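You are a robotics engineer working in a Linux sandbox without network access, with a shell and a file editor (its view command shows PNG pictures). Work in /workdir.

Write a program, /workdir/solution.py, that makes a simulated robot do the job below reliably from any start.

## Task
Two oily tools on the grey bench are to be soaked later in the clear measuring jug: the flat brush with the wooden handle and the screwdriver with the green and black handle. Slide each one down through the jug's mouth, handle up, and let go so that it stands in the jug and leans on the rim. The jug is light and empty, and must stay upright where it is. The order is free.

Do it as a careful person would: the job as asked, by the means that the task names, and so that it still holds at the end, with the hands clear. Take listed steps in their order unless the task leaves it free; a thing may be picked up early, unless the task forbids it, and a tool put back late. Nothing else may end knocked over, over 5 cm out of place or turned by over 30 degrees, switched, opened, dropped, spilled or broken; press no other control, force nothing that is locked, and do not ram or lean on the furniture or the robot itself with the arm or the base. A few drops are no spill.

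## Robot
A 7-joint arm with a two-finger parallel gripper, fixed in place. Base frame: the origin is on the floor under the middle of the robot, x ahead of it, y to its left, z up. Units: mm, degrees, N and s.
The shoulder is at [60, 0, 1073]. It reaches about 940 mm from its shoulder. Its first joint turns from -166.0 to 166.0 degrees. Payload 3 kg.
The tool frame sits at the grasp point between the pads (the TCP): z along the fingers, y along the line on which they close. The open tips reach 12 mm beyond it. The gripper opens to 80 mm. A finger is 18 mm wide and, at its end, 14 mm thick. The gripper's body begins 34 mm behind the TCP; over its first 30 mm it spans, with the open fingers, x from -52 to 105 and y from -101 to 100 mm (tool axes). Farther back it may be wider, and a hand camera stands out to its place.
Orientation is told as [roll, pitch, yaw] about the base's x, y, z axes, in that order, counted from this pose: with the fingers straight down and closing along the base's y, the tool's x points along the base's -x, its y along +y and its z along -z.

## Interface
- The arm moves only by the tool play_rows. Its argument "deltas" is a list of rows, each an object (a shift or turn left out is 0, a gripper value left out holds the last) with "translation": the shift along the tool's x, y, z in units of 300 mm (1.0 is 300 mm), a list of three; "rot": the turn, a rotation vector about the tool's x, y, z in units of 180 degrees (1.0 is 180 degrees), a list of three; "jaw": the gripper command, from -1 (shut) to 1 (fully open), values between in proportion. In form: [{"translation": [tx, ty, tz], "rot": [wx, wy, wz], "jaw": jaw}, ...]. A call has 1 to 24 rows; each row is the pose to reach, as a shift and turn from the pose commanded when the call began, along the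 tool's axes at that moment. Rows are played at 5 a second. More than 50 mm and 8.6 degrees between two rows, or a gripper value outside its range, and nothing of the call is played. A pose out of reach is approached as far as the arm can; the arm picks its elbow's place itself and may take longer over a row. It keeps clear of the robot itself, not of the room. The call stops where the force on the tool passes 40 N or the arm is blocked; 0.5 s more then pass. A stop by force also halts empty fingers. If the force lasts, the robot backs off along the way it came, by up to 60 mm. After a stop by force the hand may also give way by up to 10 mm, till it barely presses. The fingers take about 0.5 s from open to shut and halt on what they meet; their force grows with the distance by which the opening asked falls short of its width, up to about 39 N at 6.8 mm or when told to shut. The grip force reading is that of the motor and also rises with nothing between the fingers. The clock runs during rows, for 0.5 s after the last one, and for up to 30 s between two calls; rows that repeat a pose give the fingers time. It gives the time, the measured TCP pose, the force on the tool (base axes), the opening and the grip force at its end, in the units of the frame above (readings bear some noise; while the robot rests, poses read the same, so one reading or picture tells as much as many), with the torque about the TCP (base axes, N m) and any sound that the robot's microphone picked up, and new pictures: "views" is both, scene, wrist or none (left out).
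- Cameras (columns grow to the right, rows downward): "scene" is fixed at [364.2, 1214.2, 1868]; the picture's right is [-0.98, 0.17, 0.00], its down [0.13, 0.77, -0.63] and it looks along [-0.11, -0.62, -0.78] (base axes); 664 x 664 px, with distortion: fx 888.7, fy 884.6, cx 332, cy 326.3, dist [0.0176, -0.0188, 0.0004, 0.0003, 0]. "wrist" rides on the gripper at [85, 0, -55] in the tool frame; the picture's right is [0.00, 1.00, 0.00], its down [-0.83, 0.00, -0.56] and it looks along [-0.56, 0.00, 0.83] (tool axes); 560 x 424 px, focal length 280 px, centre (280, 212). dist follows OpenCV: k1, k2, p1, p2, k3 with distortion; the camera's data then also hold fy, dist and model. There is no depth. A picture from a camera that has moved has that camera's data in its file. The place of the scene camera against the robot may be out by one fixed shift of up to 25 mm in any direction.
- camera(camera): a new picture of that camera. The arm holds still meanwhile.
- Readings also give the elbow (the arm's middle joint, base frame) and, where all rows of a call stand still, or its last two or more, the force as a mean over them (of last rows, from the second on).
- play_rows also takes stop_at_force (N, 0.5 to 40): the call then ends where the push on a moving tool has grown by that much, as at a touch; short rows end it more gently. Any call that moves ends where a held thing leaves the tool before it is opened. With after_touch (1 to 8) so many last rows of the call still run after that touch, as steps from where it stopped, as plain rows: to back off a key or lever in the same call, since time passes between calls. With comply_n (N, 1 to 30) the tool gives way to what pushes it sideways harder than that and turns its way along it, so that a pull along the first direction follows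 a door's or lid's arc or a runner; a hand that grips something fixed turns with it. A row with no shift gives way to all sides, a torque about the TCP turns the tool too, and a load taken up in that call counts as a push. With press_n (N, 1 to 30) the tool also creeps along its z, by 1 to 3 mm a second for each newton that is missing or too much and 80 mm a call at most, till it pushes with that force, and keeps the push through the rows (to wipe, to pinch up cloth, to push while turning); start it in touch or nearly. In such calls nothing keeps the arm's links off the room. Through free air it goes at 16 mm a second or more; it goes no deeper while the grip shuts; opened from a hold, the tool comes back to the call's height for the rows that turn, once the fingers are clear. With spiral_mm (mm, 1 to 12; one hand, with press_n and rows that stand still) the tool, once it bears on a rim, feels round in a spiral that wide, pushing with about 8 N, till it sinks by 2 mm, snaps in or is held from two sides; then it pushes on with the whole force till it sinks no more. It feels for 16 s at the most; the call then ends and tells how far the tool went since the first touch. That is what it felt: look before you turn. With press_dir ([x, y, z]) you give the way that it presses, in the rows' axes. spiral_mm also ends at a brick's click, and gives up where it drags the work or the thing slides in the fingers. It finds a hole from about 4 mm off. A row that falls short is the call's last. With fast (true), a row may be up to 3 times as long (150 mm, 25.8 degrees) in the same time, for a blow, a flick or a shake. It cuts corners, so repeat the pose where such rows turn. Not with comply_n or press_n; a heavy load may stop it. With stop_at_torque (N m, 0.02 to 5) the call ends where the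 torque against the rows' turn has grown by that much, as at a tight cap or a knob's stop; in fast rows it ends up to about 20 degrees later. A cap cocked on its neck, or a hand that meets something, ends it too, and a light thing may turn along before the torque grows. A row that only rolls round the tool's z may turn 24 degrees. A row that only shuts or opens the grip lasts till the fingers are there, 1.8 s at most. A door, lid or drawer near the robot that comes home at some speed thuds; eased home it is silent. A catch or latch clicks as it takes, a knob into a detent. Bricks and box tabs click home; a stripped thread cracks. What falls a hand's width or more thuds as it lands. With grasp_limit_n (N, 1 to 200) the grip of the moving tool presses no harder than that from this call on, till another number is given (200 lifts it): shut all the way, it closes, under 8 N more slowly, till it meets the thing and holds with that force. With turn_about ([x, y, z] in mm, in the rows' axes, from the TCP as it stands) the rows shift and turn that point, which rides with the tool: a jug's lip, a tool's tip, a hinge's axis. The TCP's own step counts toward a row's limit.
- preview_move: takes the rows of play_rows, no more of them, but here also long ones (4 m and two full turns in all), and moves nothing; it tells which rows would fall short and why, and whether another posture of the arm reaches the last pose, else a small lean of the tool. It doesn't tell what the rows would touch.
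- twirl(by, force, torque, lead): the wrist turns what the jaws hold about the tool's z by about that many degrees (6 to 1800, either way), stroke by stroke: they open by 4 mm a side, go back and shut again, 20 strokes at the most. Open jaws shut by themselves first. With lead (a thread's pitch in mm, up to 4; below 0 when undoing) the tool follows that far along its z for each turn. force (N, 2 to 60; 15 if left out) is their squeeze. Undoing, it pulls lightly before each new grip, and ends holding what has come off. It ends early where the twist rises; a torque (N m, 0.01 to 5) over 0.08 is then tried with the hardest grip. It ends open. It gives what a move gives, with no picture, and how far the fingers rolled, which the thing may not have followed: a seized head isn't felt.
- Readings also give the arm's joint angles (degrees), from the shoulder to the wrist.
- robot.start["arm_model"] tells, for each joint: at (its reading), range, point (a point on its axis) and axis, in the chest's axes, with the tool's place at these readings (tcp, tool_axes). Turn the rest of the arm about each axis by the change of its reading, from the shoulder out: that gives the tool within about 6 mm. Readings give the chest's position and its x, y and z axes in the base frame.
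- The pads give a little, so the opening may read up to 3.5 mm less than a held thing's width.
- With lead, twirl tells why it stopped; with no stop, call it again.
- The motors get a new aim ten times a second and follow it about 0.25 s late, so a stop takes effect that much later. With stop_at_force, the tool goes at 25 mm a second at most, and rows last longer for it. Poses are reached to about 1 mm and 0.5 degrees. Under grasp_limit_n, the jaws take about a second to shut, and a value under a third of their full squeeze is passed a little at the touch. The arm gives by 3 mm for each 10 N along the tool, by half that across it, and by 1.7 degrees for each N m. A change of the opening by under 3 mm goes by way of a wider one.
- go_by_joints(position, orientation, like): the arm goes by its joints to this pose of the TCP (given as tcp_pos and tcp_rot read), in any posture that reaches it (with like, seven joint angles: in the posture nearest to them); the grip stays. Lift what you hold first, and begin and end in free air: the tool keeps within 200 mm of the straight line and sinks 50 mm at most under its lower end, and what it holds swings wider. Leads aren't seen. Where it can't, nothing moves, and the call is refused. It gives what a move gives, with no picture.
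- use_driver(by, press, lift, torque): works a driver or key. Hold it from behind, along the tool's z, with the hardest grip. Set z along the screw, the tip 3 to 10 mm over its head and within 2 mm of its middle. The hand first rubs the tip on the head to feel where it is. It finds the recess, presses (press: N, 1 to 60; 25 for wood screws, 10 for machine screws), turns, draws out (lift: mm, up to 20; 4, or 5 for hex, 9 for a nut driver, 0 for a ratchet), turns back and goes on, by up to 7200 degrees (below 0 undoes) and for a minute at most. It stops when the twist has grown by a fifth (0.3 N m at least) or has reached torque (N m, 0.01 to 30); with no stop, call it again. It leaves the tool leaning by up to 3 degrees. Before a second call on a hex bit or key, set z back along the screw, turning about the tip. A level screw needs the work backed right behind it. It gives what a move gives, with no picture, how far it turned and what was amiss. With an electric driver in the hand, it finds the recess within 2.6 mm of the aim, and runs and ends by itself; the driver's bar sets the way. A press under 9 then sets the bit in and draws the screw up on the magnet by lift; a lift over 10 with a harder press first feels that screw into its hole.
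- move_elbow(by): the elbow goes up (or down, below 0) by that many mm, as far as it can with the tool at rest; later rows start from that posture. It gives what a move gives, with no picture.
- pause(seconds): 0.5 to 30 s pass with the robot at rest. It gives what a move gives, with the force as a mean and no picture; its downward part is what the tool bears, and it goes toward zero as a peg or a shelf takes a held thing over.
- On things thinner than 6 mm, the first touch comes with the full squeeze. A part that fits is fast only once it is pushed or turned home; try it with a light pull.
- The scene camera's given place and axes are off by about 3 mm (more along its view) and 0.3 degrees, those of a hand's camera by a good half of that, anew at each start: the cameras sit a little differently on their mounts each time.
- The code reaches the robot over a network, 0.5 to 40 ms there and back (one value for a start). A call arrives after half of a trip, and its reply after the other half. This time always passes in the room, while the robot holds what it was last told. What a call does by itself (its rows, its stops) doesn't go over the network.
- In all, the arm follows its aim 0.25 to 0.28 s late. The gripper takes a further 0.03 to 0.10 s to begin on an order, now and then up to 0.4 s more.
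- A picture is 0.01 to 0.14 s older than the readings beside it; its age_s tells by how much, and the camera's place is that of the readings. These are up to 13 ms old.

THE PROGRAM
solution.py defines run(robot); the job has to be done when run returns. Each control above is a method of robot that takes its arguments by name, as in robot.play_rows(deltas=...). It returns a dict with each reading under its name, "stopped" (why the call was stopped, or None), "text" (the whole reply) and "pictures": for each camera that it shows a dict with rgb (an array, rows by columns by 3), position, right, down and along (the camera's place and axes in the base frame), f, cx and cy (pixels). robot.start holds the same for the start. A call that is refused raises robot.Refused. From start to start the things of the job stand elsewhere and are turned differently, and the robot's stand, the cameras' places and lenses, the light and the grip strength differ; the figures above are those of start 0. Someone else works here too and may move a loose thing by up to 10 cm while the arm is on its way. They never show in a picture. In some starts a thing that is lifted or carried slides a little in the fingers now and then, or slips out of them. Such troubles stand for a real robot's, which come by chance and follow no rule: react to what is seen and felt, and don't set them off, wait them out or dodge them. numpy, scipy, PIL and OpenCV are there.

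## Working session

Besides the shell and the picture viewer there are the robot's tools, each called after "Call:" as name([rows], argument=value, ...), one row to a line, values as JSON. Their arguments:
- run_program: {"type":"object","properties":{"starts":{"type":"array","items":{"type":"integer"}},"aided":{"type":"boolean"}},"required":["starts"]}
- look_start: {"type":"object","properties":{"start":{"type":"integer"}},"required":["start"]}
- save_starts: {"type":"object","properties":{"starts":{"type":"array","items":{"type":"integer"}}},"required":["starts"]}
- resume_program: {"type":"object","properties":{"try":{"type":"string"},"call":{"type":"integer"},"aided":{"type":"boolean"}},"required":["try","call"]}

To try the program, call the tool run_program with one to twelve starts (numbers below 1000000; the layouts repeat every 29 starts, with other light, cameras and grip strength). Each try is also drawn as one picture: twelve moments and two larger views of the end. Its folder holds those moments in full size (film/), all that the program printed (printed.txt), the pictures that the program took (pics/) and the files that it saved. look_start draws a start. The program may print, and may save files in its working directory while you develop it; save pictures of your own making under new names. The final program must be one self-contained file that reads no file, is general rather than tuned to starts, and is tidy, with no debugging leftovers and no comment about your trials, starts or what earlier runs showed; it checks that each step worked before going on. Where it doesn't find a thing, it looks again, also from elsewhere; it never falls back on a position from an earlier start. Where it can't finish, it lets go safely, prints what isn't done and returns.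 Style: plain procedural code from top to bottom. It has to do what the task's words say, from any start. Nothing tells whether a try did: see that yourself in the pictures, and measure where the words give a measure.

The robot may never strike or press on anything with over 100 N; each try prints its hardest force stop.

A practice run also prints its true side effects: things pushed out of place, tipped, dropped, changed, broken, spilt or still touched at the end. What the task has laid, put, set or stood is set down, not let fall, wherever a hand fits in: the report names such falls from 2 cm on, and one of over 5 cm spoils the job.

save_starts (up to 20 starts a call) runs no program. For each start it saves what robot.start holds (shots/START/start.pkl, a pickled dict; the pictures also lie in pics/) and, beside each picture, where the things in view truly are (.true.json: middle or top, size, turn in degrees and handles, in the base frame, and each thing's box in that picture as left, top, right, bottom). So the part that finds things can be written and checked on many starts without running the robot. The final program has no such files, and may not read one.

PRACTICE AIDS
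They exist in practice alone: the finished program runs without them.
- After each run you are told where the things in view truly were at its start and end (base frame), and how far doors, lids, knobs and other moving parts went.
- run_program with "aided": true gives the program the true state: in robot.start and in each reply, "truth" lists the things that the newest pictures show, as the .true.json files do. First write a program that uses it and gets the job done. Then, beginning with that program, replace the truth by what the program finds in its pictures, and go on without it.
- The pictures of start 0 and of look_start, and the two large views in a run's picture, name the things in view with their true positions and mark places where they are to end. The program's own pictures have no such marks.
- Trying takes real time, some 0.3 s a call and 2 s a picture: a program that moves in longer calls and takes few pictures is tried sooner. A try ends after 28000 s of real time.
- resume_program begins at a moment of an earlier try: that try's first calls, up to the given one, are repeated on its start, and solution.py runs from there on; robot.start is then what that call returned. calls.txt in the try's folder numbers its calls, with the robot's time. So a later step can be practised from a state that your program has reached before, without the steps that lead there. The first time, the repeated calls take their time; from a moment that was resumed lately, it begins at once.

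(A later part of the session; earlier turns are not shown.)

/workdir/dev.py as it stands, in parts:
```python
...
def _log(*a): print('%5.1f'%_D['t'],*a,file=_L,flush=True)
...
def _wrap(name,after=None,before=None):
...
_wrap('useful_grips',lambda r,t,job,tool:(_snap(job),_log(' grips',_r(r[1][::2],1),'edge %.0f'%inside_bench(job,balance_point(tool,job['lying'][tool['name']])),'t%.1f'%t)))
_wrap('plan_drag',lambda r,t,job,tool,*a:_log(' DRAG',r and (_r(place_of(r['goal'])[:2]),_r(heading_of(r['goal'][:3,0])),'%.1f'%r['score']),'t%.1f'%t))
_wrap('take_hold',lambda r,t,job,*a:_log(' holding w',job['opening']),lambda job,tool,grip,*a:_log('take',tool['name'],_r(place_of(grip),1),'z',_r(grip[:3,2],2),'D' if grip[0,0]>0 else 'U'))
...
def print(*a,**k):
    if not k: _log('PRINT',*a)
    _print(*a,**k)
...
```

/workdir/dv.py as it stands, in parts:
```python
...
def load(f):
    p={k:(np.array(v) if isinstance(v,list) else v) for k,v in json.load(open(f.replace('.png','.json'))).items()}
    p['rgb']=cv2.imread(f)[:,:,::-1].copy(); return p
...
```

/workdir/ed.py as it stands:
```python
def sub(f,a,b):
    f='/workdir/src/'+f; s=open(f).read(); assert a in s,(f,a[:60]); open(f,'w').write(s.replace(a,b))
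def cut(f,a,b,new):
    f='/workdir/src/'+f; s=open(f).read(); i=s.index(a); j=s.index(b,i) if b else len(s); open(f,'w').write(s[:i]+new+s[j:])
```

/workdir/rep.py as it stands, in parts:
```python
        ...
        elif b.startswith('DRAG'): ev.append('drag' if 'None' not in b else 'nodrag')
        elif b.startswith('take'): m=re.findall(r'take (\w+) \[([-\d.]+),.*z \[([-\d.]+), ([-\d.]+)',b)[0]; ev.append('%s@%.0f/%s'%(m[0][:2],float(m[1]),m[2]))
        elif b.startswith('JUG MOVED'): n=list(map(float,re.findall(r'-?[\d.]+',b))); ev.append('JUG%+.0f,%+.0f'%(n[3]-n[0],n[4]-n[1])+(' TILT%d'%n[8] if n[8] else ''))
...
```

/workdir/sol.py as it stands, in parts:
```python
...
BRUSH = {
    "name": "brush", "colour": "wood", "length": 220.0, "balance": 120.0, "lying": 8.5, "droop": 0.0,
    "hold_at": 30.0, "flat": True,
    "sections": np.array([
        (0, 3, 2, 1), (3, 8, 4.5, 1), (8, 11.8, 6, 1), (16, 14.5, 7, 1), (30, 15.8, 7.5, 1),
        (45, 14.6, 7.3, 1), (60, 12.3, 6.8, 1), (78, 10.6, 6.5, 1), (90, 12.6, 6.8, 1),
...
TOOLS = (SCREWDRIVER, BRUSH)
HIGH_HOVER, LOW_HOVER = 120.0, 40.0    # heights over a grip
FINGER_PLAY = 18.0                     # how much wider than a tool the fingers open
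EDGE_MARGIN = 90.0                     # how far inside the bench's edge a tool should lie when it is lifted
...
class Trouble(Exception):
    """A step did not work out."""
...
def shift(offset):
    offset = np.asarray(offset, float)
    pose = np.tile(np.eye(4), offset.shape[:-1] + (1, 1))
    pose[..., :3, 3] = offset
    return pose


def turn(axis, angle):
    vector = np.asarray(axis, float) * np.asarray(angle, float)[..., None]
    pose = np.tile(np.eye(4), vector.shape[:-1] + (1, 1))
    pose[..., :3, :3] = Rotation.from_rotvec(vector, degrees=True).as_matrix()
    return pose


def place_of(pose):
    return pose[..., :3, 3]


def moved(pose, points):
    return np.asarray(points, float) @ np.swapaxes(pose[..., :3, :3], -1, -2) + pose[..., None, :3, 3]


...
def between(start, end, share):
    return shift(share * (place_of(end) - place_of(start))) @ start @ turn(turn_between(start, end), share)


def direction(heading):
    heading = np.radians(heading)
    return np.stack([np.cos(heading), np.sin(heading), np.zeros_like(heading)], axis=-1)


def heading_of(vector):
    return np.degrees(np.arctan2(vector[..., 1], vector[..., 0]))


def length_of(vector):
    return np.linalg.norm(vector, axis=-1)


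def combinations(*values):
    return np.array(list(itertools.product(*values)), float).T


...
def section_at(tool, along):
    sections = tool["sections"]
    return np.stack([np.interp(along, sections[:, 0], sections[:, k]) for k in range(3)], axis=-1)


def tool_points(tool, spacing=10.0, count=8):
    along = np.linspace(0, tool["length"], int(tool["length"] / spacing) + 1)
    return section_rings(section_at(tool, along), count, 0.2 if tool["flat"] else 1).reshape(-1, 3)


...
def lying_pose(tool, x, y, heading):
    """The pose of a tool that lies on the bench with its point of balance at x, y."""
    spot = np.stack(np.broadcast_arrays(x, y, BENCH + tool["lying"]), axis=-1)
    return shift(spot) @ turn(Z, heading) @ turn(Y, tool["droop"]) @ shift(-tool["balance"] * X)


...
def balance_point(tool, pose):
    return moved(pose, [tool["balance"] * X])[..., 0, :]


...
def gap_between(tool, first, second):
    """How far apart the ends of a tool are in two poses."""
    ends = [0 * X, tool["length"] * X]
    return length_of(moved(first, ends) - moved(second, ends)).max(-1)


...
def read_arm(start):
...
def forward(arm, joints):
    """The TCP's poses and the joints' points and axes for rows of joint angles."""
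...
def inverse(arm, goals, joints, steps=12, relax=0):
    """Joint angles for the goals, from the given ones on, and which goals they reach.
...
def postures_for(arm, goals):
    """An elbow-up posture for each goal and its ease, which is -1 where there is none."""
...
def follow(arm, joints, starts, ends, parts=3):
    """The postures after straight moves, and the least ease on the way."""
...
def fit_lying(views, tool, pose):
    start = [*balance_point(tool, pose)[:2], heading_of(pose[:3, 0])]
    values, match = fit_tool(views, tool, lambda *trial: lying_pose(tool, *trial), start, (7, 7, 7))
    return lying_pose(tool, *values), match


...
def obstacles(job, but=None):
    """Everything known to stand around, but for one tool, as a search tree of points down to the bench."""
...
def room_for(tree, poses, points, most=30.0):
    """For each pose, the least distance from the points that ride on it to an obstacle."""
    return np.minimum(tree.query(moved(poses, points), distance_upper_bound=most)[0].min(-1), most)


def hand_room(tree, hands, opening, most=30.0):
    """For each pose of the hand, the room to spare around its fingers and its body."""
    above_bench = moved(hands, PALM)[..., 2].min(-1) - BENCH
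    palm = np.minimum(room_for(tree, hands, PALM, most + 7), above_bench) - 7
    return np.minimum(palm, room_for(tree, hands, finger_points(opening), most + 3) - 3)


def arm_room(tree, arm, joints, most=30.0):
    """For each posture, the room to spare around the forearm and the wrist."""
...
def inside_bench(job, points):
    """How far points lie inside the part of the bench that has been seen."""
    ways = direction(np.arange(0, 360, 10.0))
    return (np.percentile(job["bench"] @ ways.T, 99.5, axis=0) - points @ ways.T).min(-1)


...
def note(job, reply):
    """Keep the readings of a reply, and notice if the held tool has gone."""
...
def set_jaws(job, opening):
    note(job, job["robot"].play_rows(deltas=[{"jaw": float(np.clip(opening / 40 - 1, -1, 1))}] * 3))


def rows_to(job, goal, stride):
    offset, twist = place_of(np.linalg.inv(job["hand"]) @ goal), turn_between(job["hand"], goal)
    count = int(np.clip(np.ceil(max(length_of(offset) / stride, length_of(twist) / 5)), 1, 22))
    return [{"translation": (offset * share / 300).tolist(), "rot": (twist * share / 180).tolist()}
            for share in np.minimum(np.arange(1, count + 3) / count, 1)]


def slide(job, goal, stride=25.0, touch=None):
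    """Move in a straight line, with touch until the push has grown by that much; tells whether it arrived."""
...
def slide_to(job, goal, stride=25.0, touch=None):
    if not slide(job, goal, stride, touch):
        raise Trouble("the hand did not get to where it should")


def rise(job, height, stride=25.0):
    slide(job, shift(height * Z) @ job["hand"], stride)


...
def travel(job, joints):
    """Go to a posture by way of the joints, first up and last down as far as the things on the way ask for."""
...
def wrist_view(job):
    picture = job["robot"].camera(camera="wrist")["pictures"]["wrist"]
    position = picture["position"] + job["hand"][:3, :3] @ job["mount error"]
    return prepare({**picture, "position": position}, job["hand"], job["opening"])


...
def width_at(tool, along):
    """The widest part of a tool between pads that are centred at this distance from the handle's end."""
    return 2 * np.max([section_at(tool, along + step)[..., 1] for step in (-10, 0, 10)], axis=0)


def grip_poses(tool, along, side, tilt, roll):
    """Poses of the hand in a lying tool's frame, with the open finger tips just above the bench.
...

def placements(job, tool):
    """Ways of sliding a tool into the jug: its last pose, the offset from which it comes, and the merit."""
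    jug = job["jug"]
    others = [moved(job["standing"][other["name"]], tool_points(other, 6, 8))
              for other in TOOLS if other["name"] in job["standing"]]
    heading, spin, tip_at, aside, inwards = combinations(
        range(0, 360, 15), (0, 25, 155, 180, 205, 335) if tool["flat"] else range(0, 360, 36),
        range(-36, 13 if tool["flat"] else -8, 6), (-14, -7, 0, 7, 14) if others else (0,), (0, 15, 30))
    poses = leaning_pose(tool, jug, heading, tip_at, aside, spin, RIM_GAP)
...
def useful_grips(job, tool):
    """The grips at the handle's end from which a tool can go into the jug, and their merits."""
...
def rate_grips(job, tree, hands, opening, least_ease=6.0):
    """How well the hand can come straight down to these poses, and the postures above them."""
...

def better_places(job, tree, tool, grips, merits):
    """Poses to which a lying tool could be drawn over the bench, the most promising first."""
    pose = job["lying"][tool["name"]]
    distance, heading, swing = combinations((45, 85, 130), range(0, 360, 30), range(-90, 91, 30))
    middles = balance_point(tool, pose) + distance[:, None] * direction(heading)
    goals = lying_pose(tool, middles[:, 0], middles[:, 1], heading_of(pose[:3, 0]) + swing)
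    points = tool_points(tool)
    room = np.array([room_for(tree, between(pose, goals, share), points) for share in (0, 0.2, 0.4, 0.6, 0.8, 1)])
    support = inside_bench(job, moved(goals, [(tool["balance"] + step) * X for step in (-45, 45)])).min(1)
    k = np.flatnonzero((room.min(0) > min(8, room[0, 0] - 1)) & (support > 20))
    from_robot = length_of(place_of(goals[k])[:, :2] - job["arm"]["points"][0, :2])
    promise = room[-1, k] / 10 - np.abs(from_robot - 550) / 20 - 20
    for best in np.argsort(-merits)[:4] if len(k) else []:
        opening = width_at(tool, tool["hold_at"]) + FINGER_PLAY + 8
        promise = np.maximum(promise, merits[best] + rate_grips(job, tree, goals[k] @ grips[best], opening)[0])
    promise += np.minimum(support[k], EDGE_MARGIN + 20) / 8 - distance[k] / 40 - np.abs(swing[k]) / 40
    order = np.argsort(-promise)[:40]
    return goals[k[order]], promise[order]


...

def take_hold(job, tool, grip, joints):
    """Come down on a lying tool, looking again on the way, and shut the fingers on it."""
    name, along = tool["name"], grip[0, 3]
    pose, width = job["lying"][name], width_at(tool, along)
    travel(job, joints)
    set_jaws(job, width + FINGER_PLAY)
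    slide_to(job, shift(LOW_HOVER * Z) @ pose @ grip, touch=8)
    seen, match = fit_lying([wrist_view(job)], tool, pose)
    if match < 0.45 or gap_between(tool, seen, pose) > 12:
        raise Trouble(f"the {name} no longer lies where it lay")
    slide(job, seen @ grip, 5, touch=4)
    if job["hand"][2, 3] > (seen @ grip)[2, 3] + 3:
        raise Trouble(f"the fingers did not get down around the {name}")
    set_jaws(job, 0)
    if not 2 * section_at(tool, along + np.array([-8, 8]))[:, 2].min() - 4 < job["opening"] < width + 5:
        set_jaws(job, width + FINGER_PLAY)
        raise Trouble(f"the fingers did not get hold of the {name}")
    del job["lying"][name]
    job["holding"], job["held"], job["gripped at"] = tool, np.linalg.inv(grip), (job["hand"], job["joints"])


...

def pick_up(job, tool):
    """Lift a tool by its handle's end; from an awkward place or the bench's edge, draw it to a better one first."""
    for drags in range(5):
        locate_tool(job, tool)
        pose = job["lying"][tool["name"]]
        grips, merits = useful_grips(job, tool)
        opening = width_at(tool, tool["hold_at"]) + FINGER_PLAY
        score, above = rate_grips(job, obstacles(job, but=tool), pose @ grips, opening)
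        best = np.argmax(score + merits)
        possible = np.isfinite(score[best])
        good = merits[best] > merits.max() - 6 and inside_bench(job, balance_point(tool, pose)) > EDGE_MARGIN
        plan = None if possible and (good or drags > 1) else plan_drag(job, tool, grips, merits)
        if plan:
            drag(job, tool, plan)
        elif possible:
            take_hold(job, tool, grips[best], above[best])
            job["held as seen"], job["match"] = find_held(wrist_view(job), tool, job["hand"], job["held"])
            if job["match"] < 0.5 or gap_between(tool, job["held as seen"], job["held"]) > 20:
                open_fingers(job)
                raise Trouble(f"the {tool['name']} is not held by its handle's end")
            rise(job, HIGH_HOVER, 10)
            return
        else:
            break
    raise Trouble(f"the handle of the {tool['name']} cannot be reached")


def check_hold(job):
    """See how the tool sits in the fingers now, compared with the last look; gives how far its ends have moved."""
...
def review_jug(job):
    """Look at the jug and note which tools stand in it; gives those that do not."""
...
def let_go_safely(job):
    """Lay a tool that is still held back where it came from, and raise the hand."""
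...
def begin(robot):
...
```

View /workdir/v/a.png

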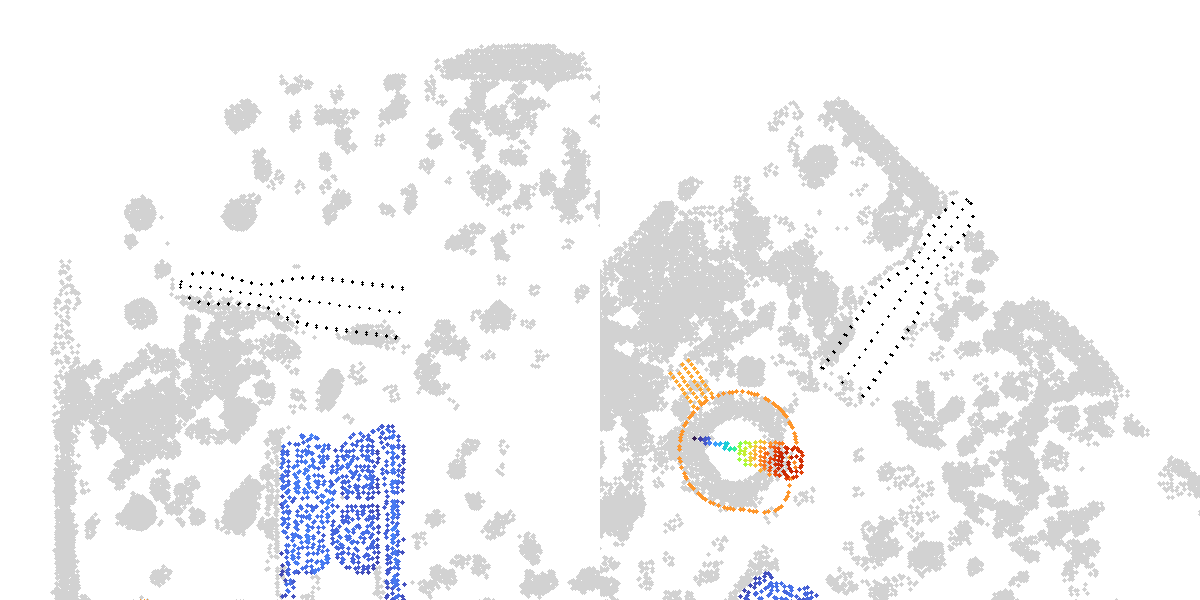

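```bash
cd /workdir && cat > t_why.py <<'E'
import sys,pickle,time
from sol import *
D=pickle.load(open(sys.argv[1]+'/dev.pkl','rb')); job=D['jobs'][int(sys.argv[2])]; tool=TOOLS[int(sys.argv[3])]
arm=job['arm']; print('shoulder',arm['points'][0].round())
tree=obstacles(job,but=tool); pose=job['lying'][tool['name']]
for along in np.arange(14, tool["length"] - 12, 28.0):
    opening = width_at(tool, along) + FINGER_PLAY
    side, tilt, roll = combinations((0, 180), range(-60, 61, 15), (0,))
    H=pose@grip_poses(tool, along + 0 * tilt, side, tilt, roll)
    j,e=postures_for(arm,H); room=np.minimum(hand_room(tree,H,opening,12),arm_room(tree,arm,j)); e2=follow(arm,j,H,shift(120*Z)@H,2)[1]
    k=np.flatnonzero(e>-1)
    print(along,'r %.0f'%length_of((place_of(H[4])-arm['points'][0])[:2]),' '.join('%d/%d:e%d,%d,r%d'%(side[i],tilt[i],e[i],e2[i],room[i]) for i in k))
E
python3 t_why.py runs/013_start1 -1 1; python3 t_why.py runs/013_start7 -1 1; grep -B4 -A3 DRAG runs/012_start1/dev.txt | sed -n 10,30p | cut -c1-140
python3 - <<'E'
import pickle
from sol import *
arm=read_arm(pickle.load(open('shots/0/start.pkl','rb')))
print(arm['low'],arm['high']); print(forward(arm,[0,0,0,0,0,0,0])[1][0].round(), place_of(forward(arm,[0,0,0,0,0,0,0])[0]).round())
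E
```

```text
shoulder [  60.   -0. 1073.]
14.0 r 821 
42.0 r 831 
70.0 r 842 
98.0 r 854 
126.0 r 866 
154.0 r 879 
182.0 r 893 
shoulder [  60.    0. 1073.]
14.0 r 925 
42.0 r 903 
70.0 r 881 
98.0 r 860 0/-60:e15,26,r-66 0/-45:e16,27,r-68 180/-60:e16,27,r-68 180/-45:e16,24,r-65
126.0 r 839 0/-60:e21,30,r-71 0/-45:e23,32,r-68 0/-30:e22,31,r-55 180/-60:e22,32,r-72 180/-45:e24,29,r-72 180/-30:e13,11,r-57
154.0 r 818 0/-60:e25,33,r-67 0/-45:e28,36,r-62 0/-30:e28,36,r-40 0/-15:e22,31,r-34 180/-60:e27,35,r-68 180/-45:e29,33,r-67 180/-30:e19,16,r-48 180/-15:e2,2,r-24
182.0 r 798 0/-60:e28,36,r-69 0/-45:e31,39,r-65 0/-30:e32,40,r-39 0/-15:e29,37,r-34 180/-60:e30,38,r-68 180/-45:e33,37,r-65 180/-30:e24,20,r-42 180/-15:e8,7,r-18
117.5  standing screwdriver 0.92 tip [-18, -6, 5] lean 23 to 27 err mid [-2.5, -1.0, -5.1] dir [-0.3, -5.9] t0.2
129.9 survey [560, 708] v30 t3.5
129.9  lying brush 0.95 ([425, 729], -7) err mid [-4.9, 1.0, 0.5] dir [0.9, 0.0]
129.9  grips [26.5, 24.9, 23.1, 16.5, 12.5, 15.7, 11.7] t1.4
129.9  DRAG ([425, 684], -7, '38.6') t0.4
129.9 take brush [14.0, 0.0, 7.8] z [0.71, -0.0, -0.71] D
146.1  hover v31 0.94 gap 2.4 err mid [-2.9, 2.0, 0.5] dir [0.7, 0.0]
150.4  holding w 28.7
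--
1102.8  standing screwdriver 0.92 tip [-19, -5, 6] lean 23 to 27 err mid [-3.8, -0.7, -6.5] dir [-0.5, -6.0] t0.2
1117.4 survey [529, 690] v226 t4.1
1117.4  lying brush 0.94 ([446, 740], -30) err mid [-5.3, 0.9, 0.5] dir [0.5, 0.0]
1117.4  grips [26.5, 24.9, 23.1, 16.1, 11.6, 15.6, 11.6] t1.5
1117.4  DRAG None t0.4
1117.4 PRINT Trouble: the handle of the brush cannot be reached.
1130.5 survey [406, 343] v230 t4.9
1130.5  jug v230 n4 0.29 [406, 344] -75 err [1.6, 1.5] -1
1130.5  standing screwdriver 0.90 tip [-18, -7, 5] lean 23 to 28 err mid [-3.0, -0.5, -7.2] dir [-0.1, -5.8] t0.2
1144.6 survey [551, 680] v234 t4.3
1144.6  lying brush 0.95 ([446, 740], -30) err mid [-5.3, 1.2, 0.5] dir [0.5, 0.0]
1144.6  grips [26.5, 24.9, 23.1, 16.0, 11.6, 15.6, 12.4] t1.4
[-164.  -99. -164.    6. -164.  -33. -209.] [164.  99. 164. 174. 164. 179. 119.]
[[  60.    0. 1073.]
 [  60.    0. 1073.]
 [  60.    0. 1389.]
 [ 143.    0. 1389.]
 [  60.    0. 1773.]
 [  60.    0. 1773.]
 [ -28.    0. 1880.]] [[ -28.    0. 1980.]]
```

```bash
cd /workdir && cat > t_lay.py <<'E'
import pickle,json,glob
from sol import *
S=[]
for s in range(100):
    st=pickle.load(open('shots/%d/start.pkl'%s,'rb')); arm=read_arm(st); S.append(arm['points'][0])
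    tr=json.load(open(glob.glob('shots/%d/pics/*scene.true.json'%s)[0])); tr=tr if isinstance(tr,list) else tr['things']
    if s>=29: continue
    j=[t for t in tr if t['name']=='measuring jug'][0]; ax=np.array(j['centre'])-14.5*direction(j['yaw'])
    for tool,n in zip(TOOLS,('cross screwdriver','chip brush')):
        t=[t for t in tr if t['name']==n][0]; P=np.array(t['centre'])+np.linspace(-.5,.5,12)[:,None]*tool['length']*direction(t['yaw']); r=length_of((P-arm['points'][0])[:,:2])
        if r.min()>700: print(s,n[-5:],'c',t['centre'][:2],'yaw',t['yaw'],'r end %.0f tip %.0f min %.0f'%(r[0],r[-1],r.min()),'skew %.0f'%((t['yaw']-heading_of(np.array(t['centre'])-arm['points'][0])+180)%360-180),'jug',ax[:2].round(),'d %.0f'%length_of((P-ax)[:,:2]).min())
print(np.ptp(S,axis=0))
E
python3 t_lay.py
```

```text
0 brush c [359.0, 695.0] yaw 150.0 r end 752 tip 777 min 751 skew 83 jug [345. 475.] d 198
1 brush c [539.0, 714.0] yaw -8.0 r end 818 tip 913 min 818 skew -64 jug [404. 343.] d 386
2 brush c [481.0, 710.0] yaw -126.0 r end 935 tip 716 min 716 skew 175 jug [290. 428.] d 230
3 brush c [928.0, 140.0] yaw 91.0 r end 871 tip 902 min 871 skew 82 jug [548.  -7.] d 384
4 river c [909.0, -45.0] yaw -161.0 r end 946 tip 757 min 757 skew -158 jug [598. 124.] d 294
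5 brush c [489.0, 686.0] yaw -142.0 r end 913 tip 707 min 707 skew 160 jug [332. 366.] d 262
6 brush c [643.0, 632.0] yaw 14.0 r end 770 tip 954 min 770 skew -33 jug [470. 442.] d 176
7 brush c [885.0, 194.0] yaw -125.0 r end 932 tip 769 min 769 skew -138 jug [719.  39.] d 121
11 brush c [915.0, 133.0] yaw -30.0 r end 783 tip 953 min 783 skew -39 jug [690.  85.] d 166
12 brush c [906.0, 162.0] yaw 145.0 r end 941 tip 789 min 789 skew 134 jug [724.  29.] d 214
14 brush c [786.0, 228.0] yaw 130.0 r end 810 tip 726 min 726 skew 113 jug [515.  77.] d 305
15 brush c [846.0, 358.0] yaw -25.0 r end 797 tip 939 min 797 skew -49 jug [742.  98.] d 280
16 brush c [439.0, 675.0] yaw -19.0 r end 762 tip 801 min 762 skew -80 jug [304. 472.] d 236
17 brush c [879.0, 138.0] yaw 154.0 r end 922 tip 744 min 744 skew 144 jug [755. -92.] d 261
19 brush c [928.0, 129.0] yaw -150.0 r end 981 tip 776 min 776 skew -158 jug [651. 190.] d 216
20 brush c [882.0, 260.0] yaw -28.0 r end 789 tip 942 min 789 skew -46 jug [614. 100.] d 272
21 river c [892.0, 108.0] yaw -173.0 r end 941 tip 737 min 737 skew 180 jug [681. -34.] d 170
22 river c [857.0, 120.0] yaw 41.0 r end 722 tip 894 min 722 skew 32 jug [540. 188.] d 276
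23 brush c [392.0, 679.0] yaw 150.0 r end 756 tip 771 min 754 skew 86 jug [339. 504.] d 178
24 brush c [925.0, 86.0] yaw 55.0 r end 802 tip 945 min 802 skew 49 jug [658.  55.] d 213
25 river c [666.0, 545.0] yaw -156.0 r end 913 tip 719 min 719 skew 162 jug [333. 543.] d 243
26 brush c [837.0, 267.0] yaw -90.0 r end 864 tip 793 min 793 skew -109 jug [674.  61.] d 190
27 brush c [500.0, 693.0] yaw -177.0 r end 889 tip 762 min 762 skew 125 jug [387. 487.] d 201
28 brush c [925.0, 151.0] yaw -1.0 r end 770 tip 986 min 770 skew -11 jug [607.  10.] d 252
[0.6 0.5 0.5]
```

```bash
cd /workdir && python3 - <<'E'
import cv2,glob,numpy as np
ims=[cv2.imread(glob.glob('shots/%d/pics/*scene.png'%s)[0]) for s in (3,19)]
cv2.imwrite('v/a.png',np.hstack(ims))
E
```

```text
(no output)
```

View /workdir/v/a.png

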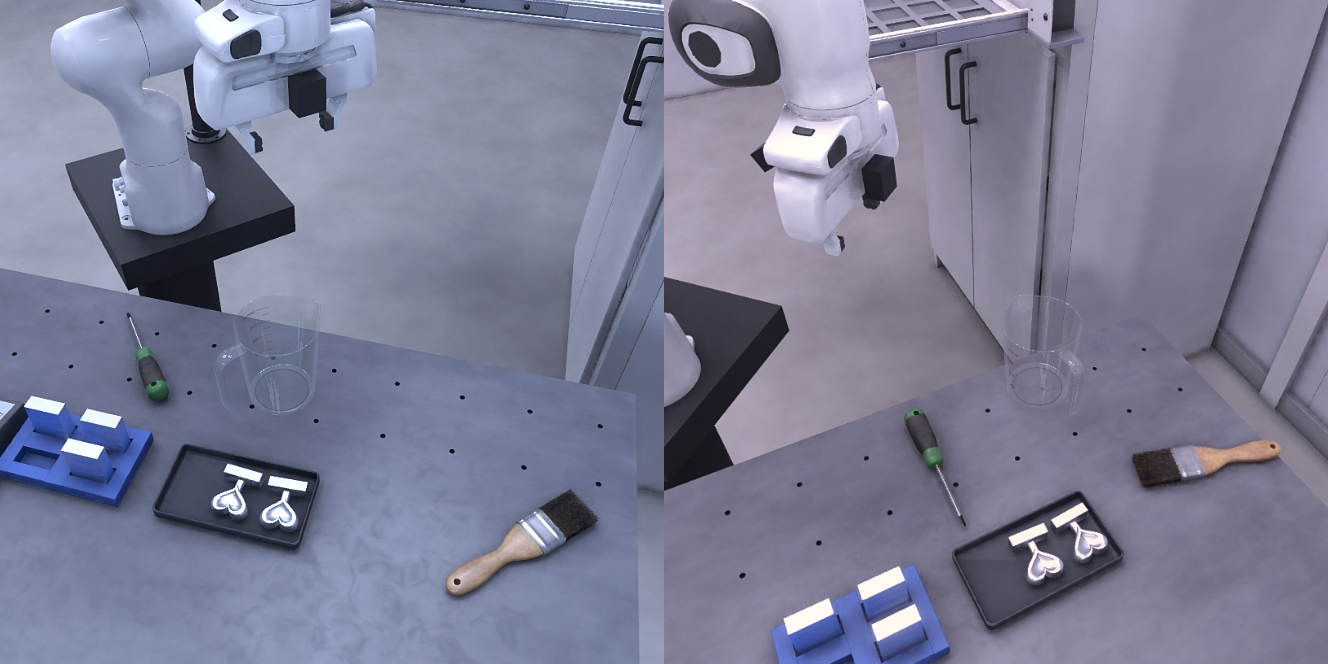

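```bash
cd /workdir && python3 - <<'E'
from ed import *
sub('50_plan.py','''def placements(''','''def touch_poses(tool, along, skew, tilt):
    """Poses of the shut hand in a lying tool's frame, with the edge of the finger tips on the tool's top."""
    top = along[:, None] * X + section_at(tool, along)[:, 2:] * Z
    return shift(top) @ turn(Z, skew) @ turn(Y, -tilt) @ turn(X, 180) @ shift([9, 0, -10.5])


def placements(''')
cut('50_plan.py','def better_places(',None,'''def better_places(job, tree, tool, grips, merits, swings):
    """Poses to which a lying tool could be drawn over the bench, the most promising first."""
    pose = job["lying"][tool["name"]]
    distance, heading, swing = combinations((45, 85, 130), range(0, 360, 30), swings)
    middles = balance_point(tool, pose) + distance[:, None] * direction(heading)
    goals = lying_pose(tool, middles[:, 0], middles[:, 1], heading_of(pose[:3, 0]) + swing)
    points = tool_points(tool)
    room = np.array([room_for(tree, between(pose, goals, share), points) for share in (0, 0.2, 0.4, 0.6, 0.8, 1)])
    support = inside_bench(job, moved(goals, [(tool["balance"] + step) * X for step in (-45, 45)])).min(1)
    k = np.flatnonzero((room.min(0) > min(8, room[0, 0] - 1)) & (support > 20))
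    from_robot = length_of(balance_point(tool, goals[k])[:, :2] - job["arm"]["points"][0, :2])
    promise = room[-1, k] / 10 - np.abs(from_robot - 550) / 20 - 20
    for best in np.argsort(-merits)[:4] if len(k) else []:
        opening = width_at(tool, tool["hold_at"]) + FINGER_PLAY + 8
        promise = np.maximum(promise, merits[best] + rate_grips(job, tree, goals[k] @ grips[best], opening)[0])
    promise += np.minimum(support[k], EDGE_MARGIN + 20) / 8 - distance[k] / 40 - np.abs(swing[k]) / 40
    order = np.argsort(-promise)[:80]
    return goals[k[order]], promise[order]


def best_drag(job, tree, pose, holds, opening, cost, places):
    """The best of these holds on a lying tool, and the best of the places to which the hand can go with it."""
    arm, (goals, promise) = job["arm"], places
    score, above = rate_grips(job, tree, pose @ holds, opening, 2)
    k = np.argmax(score - cost)
    if np.isfinite(score[k]) and len(goals):
        hand, ends = pose @ holds[k], goals @ holds[k]
        fine = follow(arm, inverse(arm, hand[None], above[k])[0], hand, ends, 4)[1] > 1
        for share in (0.25, 0.5, 0.75, 1):
            fine &= hand_room(tree, between(hand, ends, share), opening, 3) > 0
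        if fine.any():
            return [{"score": score[k] - cost[k] + promise[fine.argmax()], "grip": holds[k], "joints": above[k],
                     "goal": goals[fine.argmax()]}]
    return []


def plan_drag(job, tool, grips, merits):
    """A grip anywhere on a lying tool, and a place to draw it to where its handle's end can be gripped."""
    tree, pose, plans = obstacles(job, but=tool), job["lying"][tool["name"]], []
    places = better_places(job, tree, tool, grips, merits, range(-90, 91, 30))
    for along in np.arange(14, tool["length"] - 12, 14.0):
        width = width_at(tool, along)
        thick = section_at(tool, along)[2] > 11
        side, tilt, roll = combinations((0, 180), range(-45, 46, 15), (-20, -12, 0, 12, 20) if thick else (0,))
        taper = width - 2 * section_at(tool, along + np.array([-10, 10]))[:, 1].min()
        cost = np.abs(roll) / 8 + np.abs(tilt) / 30 + abs(along - tool["balance"]) / 40 + taper / 4 + 3 * (width < 12)
        holds = grip_poses(tool, along + 0 * tilt, side, tilt, roll)
        plans += best_drag(job, tree, pose, holds, width + FINGER_PLAY, cost, places)
    return max(plans, key=lambda plan: plan["score"], default=None)


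def plan_stroke(job, tool, grips, merits):
    """For a tool that the fingers cannot get around: where to press on it, and a place to stroke it to."""
    tree, pose, plans = obstacles(job, but=tool), job["lying"][tool["name"]], []
    places = better_places(job, tree, tool, grips, merits, (0,))
    for along in np.arange(20, tool["length"] - 12, 15.0):
        if section_at(tool, along)[1] > 10:
            skew, tilt = combinations(range(0, 360, 15), (15, 30, 45))
            cost = tilt / 30 + abs(along - tool["balance"]) / 40
            plans += best_drag(job, tree, pose, touch_poses(tool, along + 0 * tilt, skew, tilt), 0, cost, places)
    return max(plans, key=lambda plan: plan["score"], default=None)
''')
cut('60_steps.py','def take_hold(','    slide(job, seen @ grip, 5','''def come_over(job, tool, grip, joints, opening):
    """Bring the hand close over a lying tool and look again; gives the hand's pose for the grip."""
    pose = job["lying"][tool["name"]]
    travel(job, joints)
    set_jaws(job, opening)
    slide_to(job, shift(LOW_HOVER * Z) @ pose @ grip, touch=8)
    seen, match = fit_lying([wrist_view(job)], tool, pose)
    if match < 0.45 or gap_between(tool, seen, pose) > 12:
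        raise Trouble(f"the {tool['name']} no longer lies where it lay")
    return seen @ grip


def take_hold(job, tool, grip, joints):
    """Come down on a lying tool and shut the fingers on it."""
    name, along = tool["name"], grip[0, 3]
    width = width_at(tool, along)
    hand = come_over(job, tool, grip, joints, width + FINGER_PLAY)
''')
sub('60_steps.py','''    slide(job, seen @ grip, 5, touch=4)
    if job["hand"][2, 3] > (seen @ grip)[2, 3] + 3:''','''    slide(job, hand, 5, touch=4)
    if job["hand"][2, 3] > hand[2, 3] + 3:''')
sub('60_steps.py','''def pick_up(''','''def stroke(job, tool, plan):
    """Press lightly on a lying tool with the finger tips and draw it along."""
    hand = come_over(job, tool, plan["grip"], plan["joints"], 0)
    slide(job, shift(5 * Z) @ hand, 5, touch=4)
    slide(job, shift(-5 * Z) @ hand, 1, touch=2)
    if abs(job["hand"][2, 3] - hand[2, 3]) > 5:
        raise Trouble(f"the finger tips did not meet the {tool['name']}")
    way = place_of(plan["goal"]) - place_of(job["lying"].pop(tool["name"]))
    job["last seen"][tool["name"]] = balance_point(tool, plan["goal"])
    note(job, job["robot"].play_rows(deltas=rows_to(job, shift(way) @ job["hand"], 6), press_n=4,
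                                     press_dir=(-job["hand"][2, :3]).tolist()))
    rise(job, HIGH_HOVER)


def pick_up(''')
cut('60_steps.py','''            rise(job, HIGH_HOVER, 10)
            return
        else:''','    raise Trouble(f"the handle of','''            rise(job, HIGH_HOVER, 10)
            return
        else:
            plan = plan_stroke(job, tool, grips, merits)
            if plan is None:
                break
            stroke(job, tool, plan)
''')
sub('60_steps.py','for drags in range(5):','for drags in range(6):')
s=open('/workdir/dev.py').read()
s=s.replace("_wrap('plan_drag',lambda r,t,job,tool,*a:_log(' DRAG',","for _n in ('drag','stroke'): _wrap('plan_'+_n,lambda r,t,job,tool,*a,_n=_n:_log(' '+_n.upper(),")
open('/workdir/dev.py','w').write(s)
s=open('/workdir/rep.py').read()
s=s.replace("        elif b.startswith('take')","        elif b.startswith('STROKE'): ev.append('stroke' if 'None' not in b else 'nostroke')\n        elif b.startswith('take')")
open('/workdir/rep.py','w').write(s)
E
./build.sh; python3 - <<'E'
import pickle,time
from sol import *
for s in (1,7):
    D=pickle.load(open('runs/013_start%d/dev.pkl'%s,'rb')); job=D['jobs'][-1]; tool=BRUSH
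    g,m=useful_grips(job,tool); t=time.time(); p=plan_stroke(job,tool,g,m); print(time.time()-t)
    print(p['score'],place_of(p['grip']),p['grip'][:3,2],place_of(p['goal'])-place_of(job['lying']['brush']),p['joints'].round())
E
cat > x_stroke.py <<'E'
def experiment(robot):
    job=begin(robot); review_jug(job); pick_up(job,BRUSH); let_go_safely(job)
E
./build.sh x_stroke.py
```

```text
0.5804812908172607
73.2120689298739 [96.79904132  1.79904132 20.49326674] [ 0.35355339  0.35355339 -0.8660254 ] [-38.97114317 -22.5          0.        ] [  59.   60.   -2.   63.  -18.   30. -146.]
0.47934818267822266
-5.023535362530577 [125.           2.54422863  21.09326674] [ 2.33486982e-16  5.00000000e-01 -8.66025404e-01] [-38.97114317 -22.5          0.        ] [  19.   61.   -5.   57.  -26.   45. -112.]
```

Call:
run_program(starts=[3,7], aided=true)

```text
start 3: the program crashed; ended at 40 s after 23 calls; force stops 0; side effects: none; picture: runs/014_start3/film.png
truly, at the start (base frame, mm): chip brush middle [928.0, 140.0, 738.0], turned 91.0 degrees; measuring jug middle [550.0, -21.0, 802.0], turned -82.0 degrees; cross screwdriver middle [380.0, -166.0, 745.0], turned 176.0 degrees
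truly, at the end (base frame, mm): chip brush middle [904.0, 232.0, 738.0], turned 94.0 degrees; measuring jug middle [550.0, -21.0, 802.0], turned -82.0 degrees; cross screwdriver middle [380.0, -166.0, 745.0], turned 176.0 degrees; milled heart middle [732.0, -97.0, 743.0], turned -131.0 degrees; parts tray middle [686.0, -141.0, 739.0], turned -134.0 degrees; milled heart middle [685.0, -143.0, 743.0], turned -138.0 degrees
Traceback (most recent call last):
  File "solution.py", line 1404, in run
    try: (globals().get('experiment') or _run)(_Robot(robot))
         ~~~~~~~~~~~~~~~~~~~~~~~~~~~~~~~~~~~~~^^^^^^^^^^^^^^^
  File "solution.py", line 1409, in experiment
    job=begin(robot); review_jug(job); pick_up(job,BRUSH); let_go_safely(job)
                                       ~~~~~~~^^^^^^^^^^^
  File "solution.py", line 1185, in pick_up
    stroke(job, tool, plan)
    ~~~~~~^^^^^^^^^^^^^^^^^
  File "solution.py", line 1147, in stroke
    hand = come_over(job, tool, plan["grip"], plan["joints"], 0)
  File "solution.py", line 1110, in come_over
    raise Trouble(f"the {tool['name']} no longer lies where it lay")
<run_path>.Trouble: the brush no longer lies where it lay

start 7: the program crashed; ended at 43 s after 23 calls; force stops 0; side effects: none; picture: runs/014_start7/film.png
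truly, at the start (base frame, mm): chip brush middle [885.0, 194.0, 738.0], turned -125.0 degrees; measuring jug middle [712.0, 52.0, 802.0], turned 120.0 degrees; cross screwdriver middle [468.0, -107.0, 745.0], turned -30.0 degrees
truly, at the end (base frame, mm): chip brush middle [831.0, 187.0, 738.0], turned -126.0 degrees; measuring jug middle [712.0, 52.0, 802.0], turned 120.0 degrees; cross screwdriver middle [468.0, -107.0, 745.0], turned -30.0 degrees; milled heart middle [769.0, -140.0, 743.0], turned -131.0 degrees; parts tray middle [723.0, -185.0, 739.0], turned -134.0 degrees; milled heart middle [722.0, -187.0, 743.0], turned -138.0 degrees
Traceback (most recent call last):
  File "solution.py", line 1404, in run
    try: (globals().get('experiment') or _run)(_Robot(robot))
         ~~~~~~~~~~~~~~~~~~~~~~~~~~~~~~~~~~~~~^^^^^^^^^^^^^^^
  File "solution.py", line 1409, in experiment
    job=begin(robot); review_jug(job); pick_up(job,BRUSH); let_go_safely(job)
                                       ~~~~~~~^^^^^^^^^^^
  File "solution.py", line 1185, in pick_up
    stroke(job, tool, plan)
    ~~~~~~^^^^^^^^^^^^^^^^^
  File "solution.py", line 1147, in stroke
    hand = come_over(job, tool, plan["grip"], plan["joints"], 0)
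  File "solution.py", line 1110, in come_over
    raise Trouble(f"the {tool['name']} no longer lies where it lay")
<run_path>.Trouble: the brush no longer lies where it lay
```

```bash
cd /workdir && for s in 3 7; do cut -c1-150 runs/014_start$s/dev.txt | grep -v "jug v\|mount" | tail -n +3; done
```

```text
  9.9 survey [549, -12] v4 t4.1
 25.1 survey [927, 147] v8 t3.8
 25.1  lying brush 0.96 ([932, 25], 91) err mid [-4.6, -1.4, 0.5] dir [0.2, 0.0]
 25.1  grips [41.6, 40.6, 32.4, 28.9, 26.0, 34.1, 31.2] edge 112 t2.3
 25.1  DRAG None t0.4
 25.1  STROKE ([802, 25], 91, '70.2') t0.4
 39.6  hover v9 0.98 gap 98.2 err mid [-3.2, -0.0, 0.5] dir [0.5, 0.0]
 39.6 Traceback (most recent call last):
  File "solution.py", line 1404, in run
    try: (globals().get('experiment') or _run)(_Robot(robot))
         ~~~~~~~~~~~~~~~~~~~~~~~~~~~~~~~~~~~~~^^^^^^^^^^^^^^^
  File "solution.py", line 1409, in experiment
    job=begin(robot); review_jug(job); pick_up(job,BRUSH); let_go_safely(job)
                                       ~~~~~~~^^^^^^^^^^^
  File "solution.py", line 1185, in pick_up
    stroke(job, tool, plan)
    ~~~~~~^^^^^^^^^^^^^^^^^
  File "solution.py", line 1147, in stroke
    hand = come_over(job, tool, plan["grip"], plan["joints"], 0)
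  File "solution.py", line 1110, in come_over
    raise Trouble(f"the {tool['name']} no longer lies where it lay")
<run_path>.Trouble: the brush no longer lies where it lay

 39.6 cpu 15
 12.0 survey [720, 36] v4 t3.9
 24.0 survey [880, 172] v8 t4.2
 24.0  lying brush 0.93 ([950, 289], -125) err mid [-5.5, -1.3, 0.5] dir [-0.1, 0.0]
 24.0  grips [41.6, 40.6, 32.4, 30.7, 27.8, 34.1, 31.7] edge 109 t2.0
 24.0  DRAG None t0.3
 24.0  STROKE ([911, 267], -125, '-5.0') t0.5
 42.9  hover v9 0.97 gap 51.9 err mid [-6.5, 1.9, 0.5] dir [1.3, 0.0]
 42.9 Traceback (most recent call last):
  File "solution.py", line 1404, in run
    try: (globals().get('experiment') or _run)(_Robot(robot))
         ~~~~~~~~~~~~~~~~~~~~~~~~~~~~~~~~~~~~~^^^^^^^^^^^^^^^
  File "solution.py", line 1409, in experiment
    job=begin(robot); review_jug(job); pick_up(job,BRUSH); let_go_safely(job)
                                       ~~~~~~~^^^^^^^^^^^
  File "solution.py", line 1185, in pick_up
    stroke(job, tool, plan)
    ~~~~~~^^^^^^^^^^^^^^^^^
  File "solution.py", line 1147, in stroke
    hand = come_over(job, tool, plan["grip"], plan["joints"], 0)
  File "solution.py", line 1110, in come_over
    raise Trouble(f"the {tool['name']} no longer lies where it lay")
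<run_path>.Trouble: the brush no longer lies where it lay

 42.9 cpu 15
```

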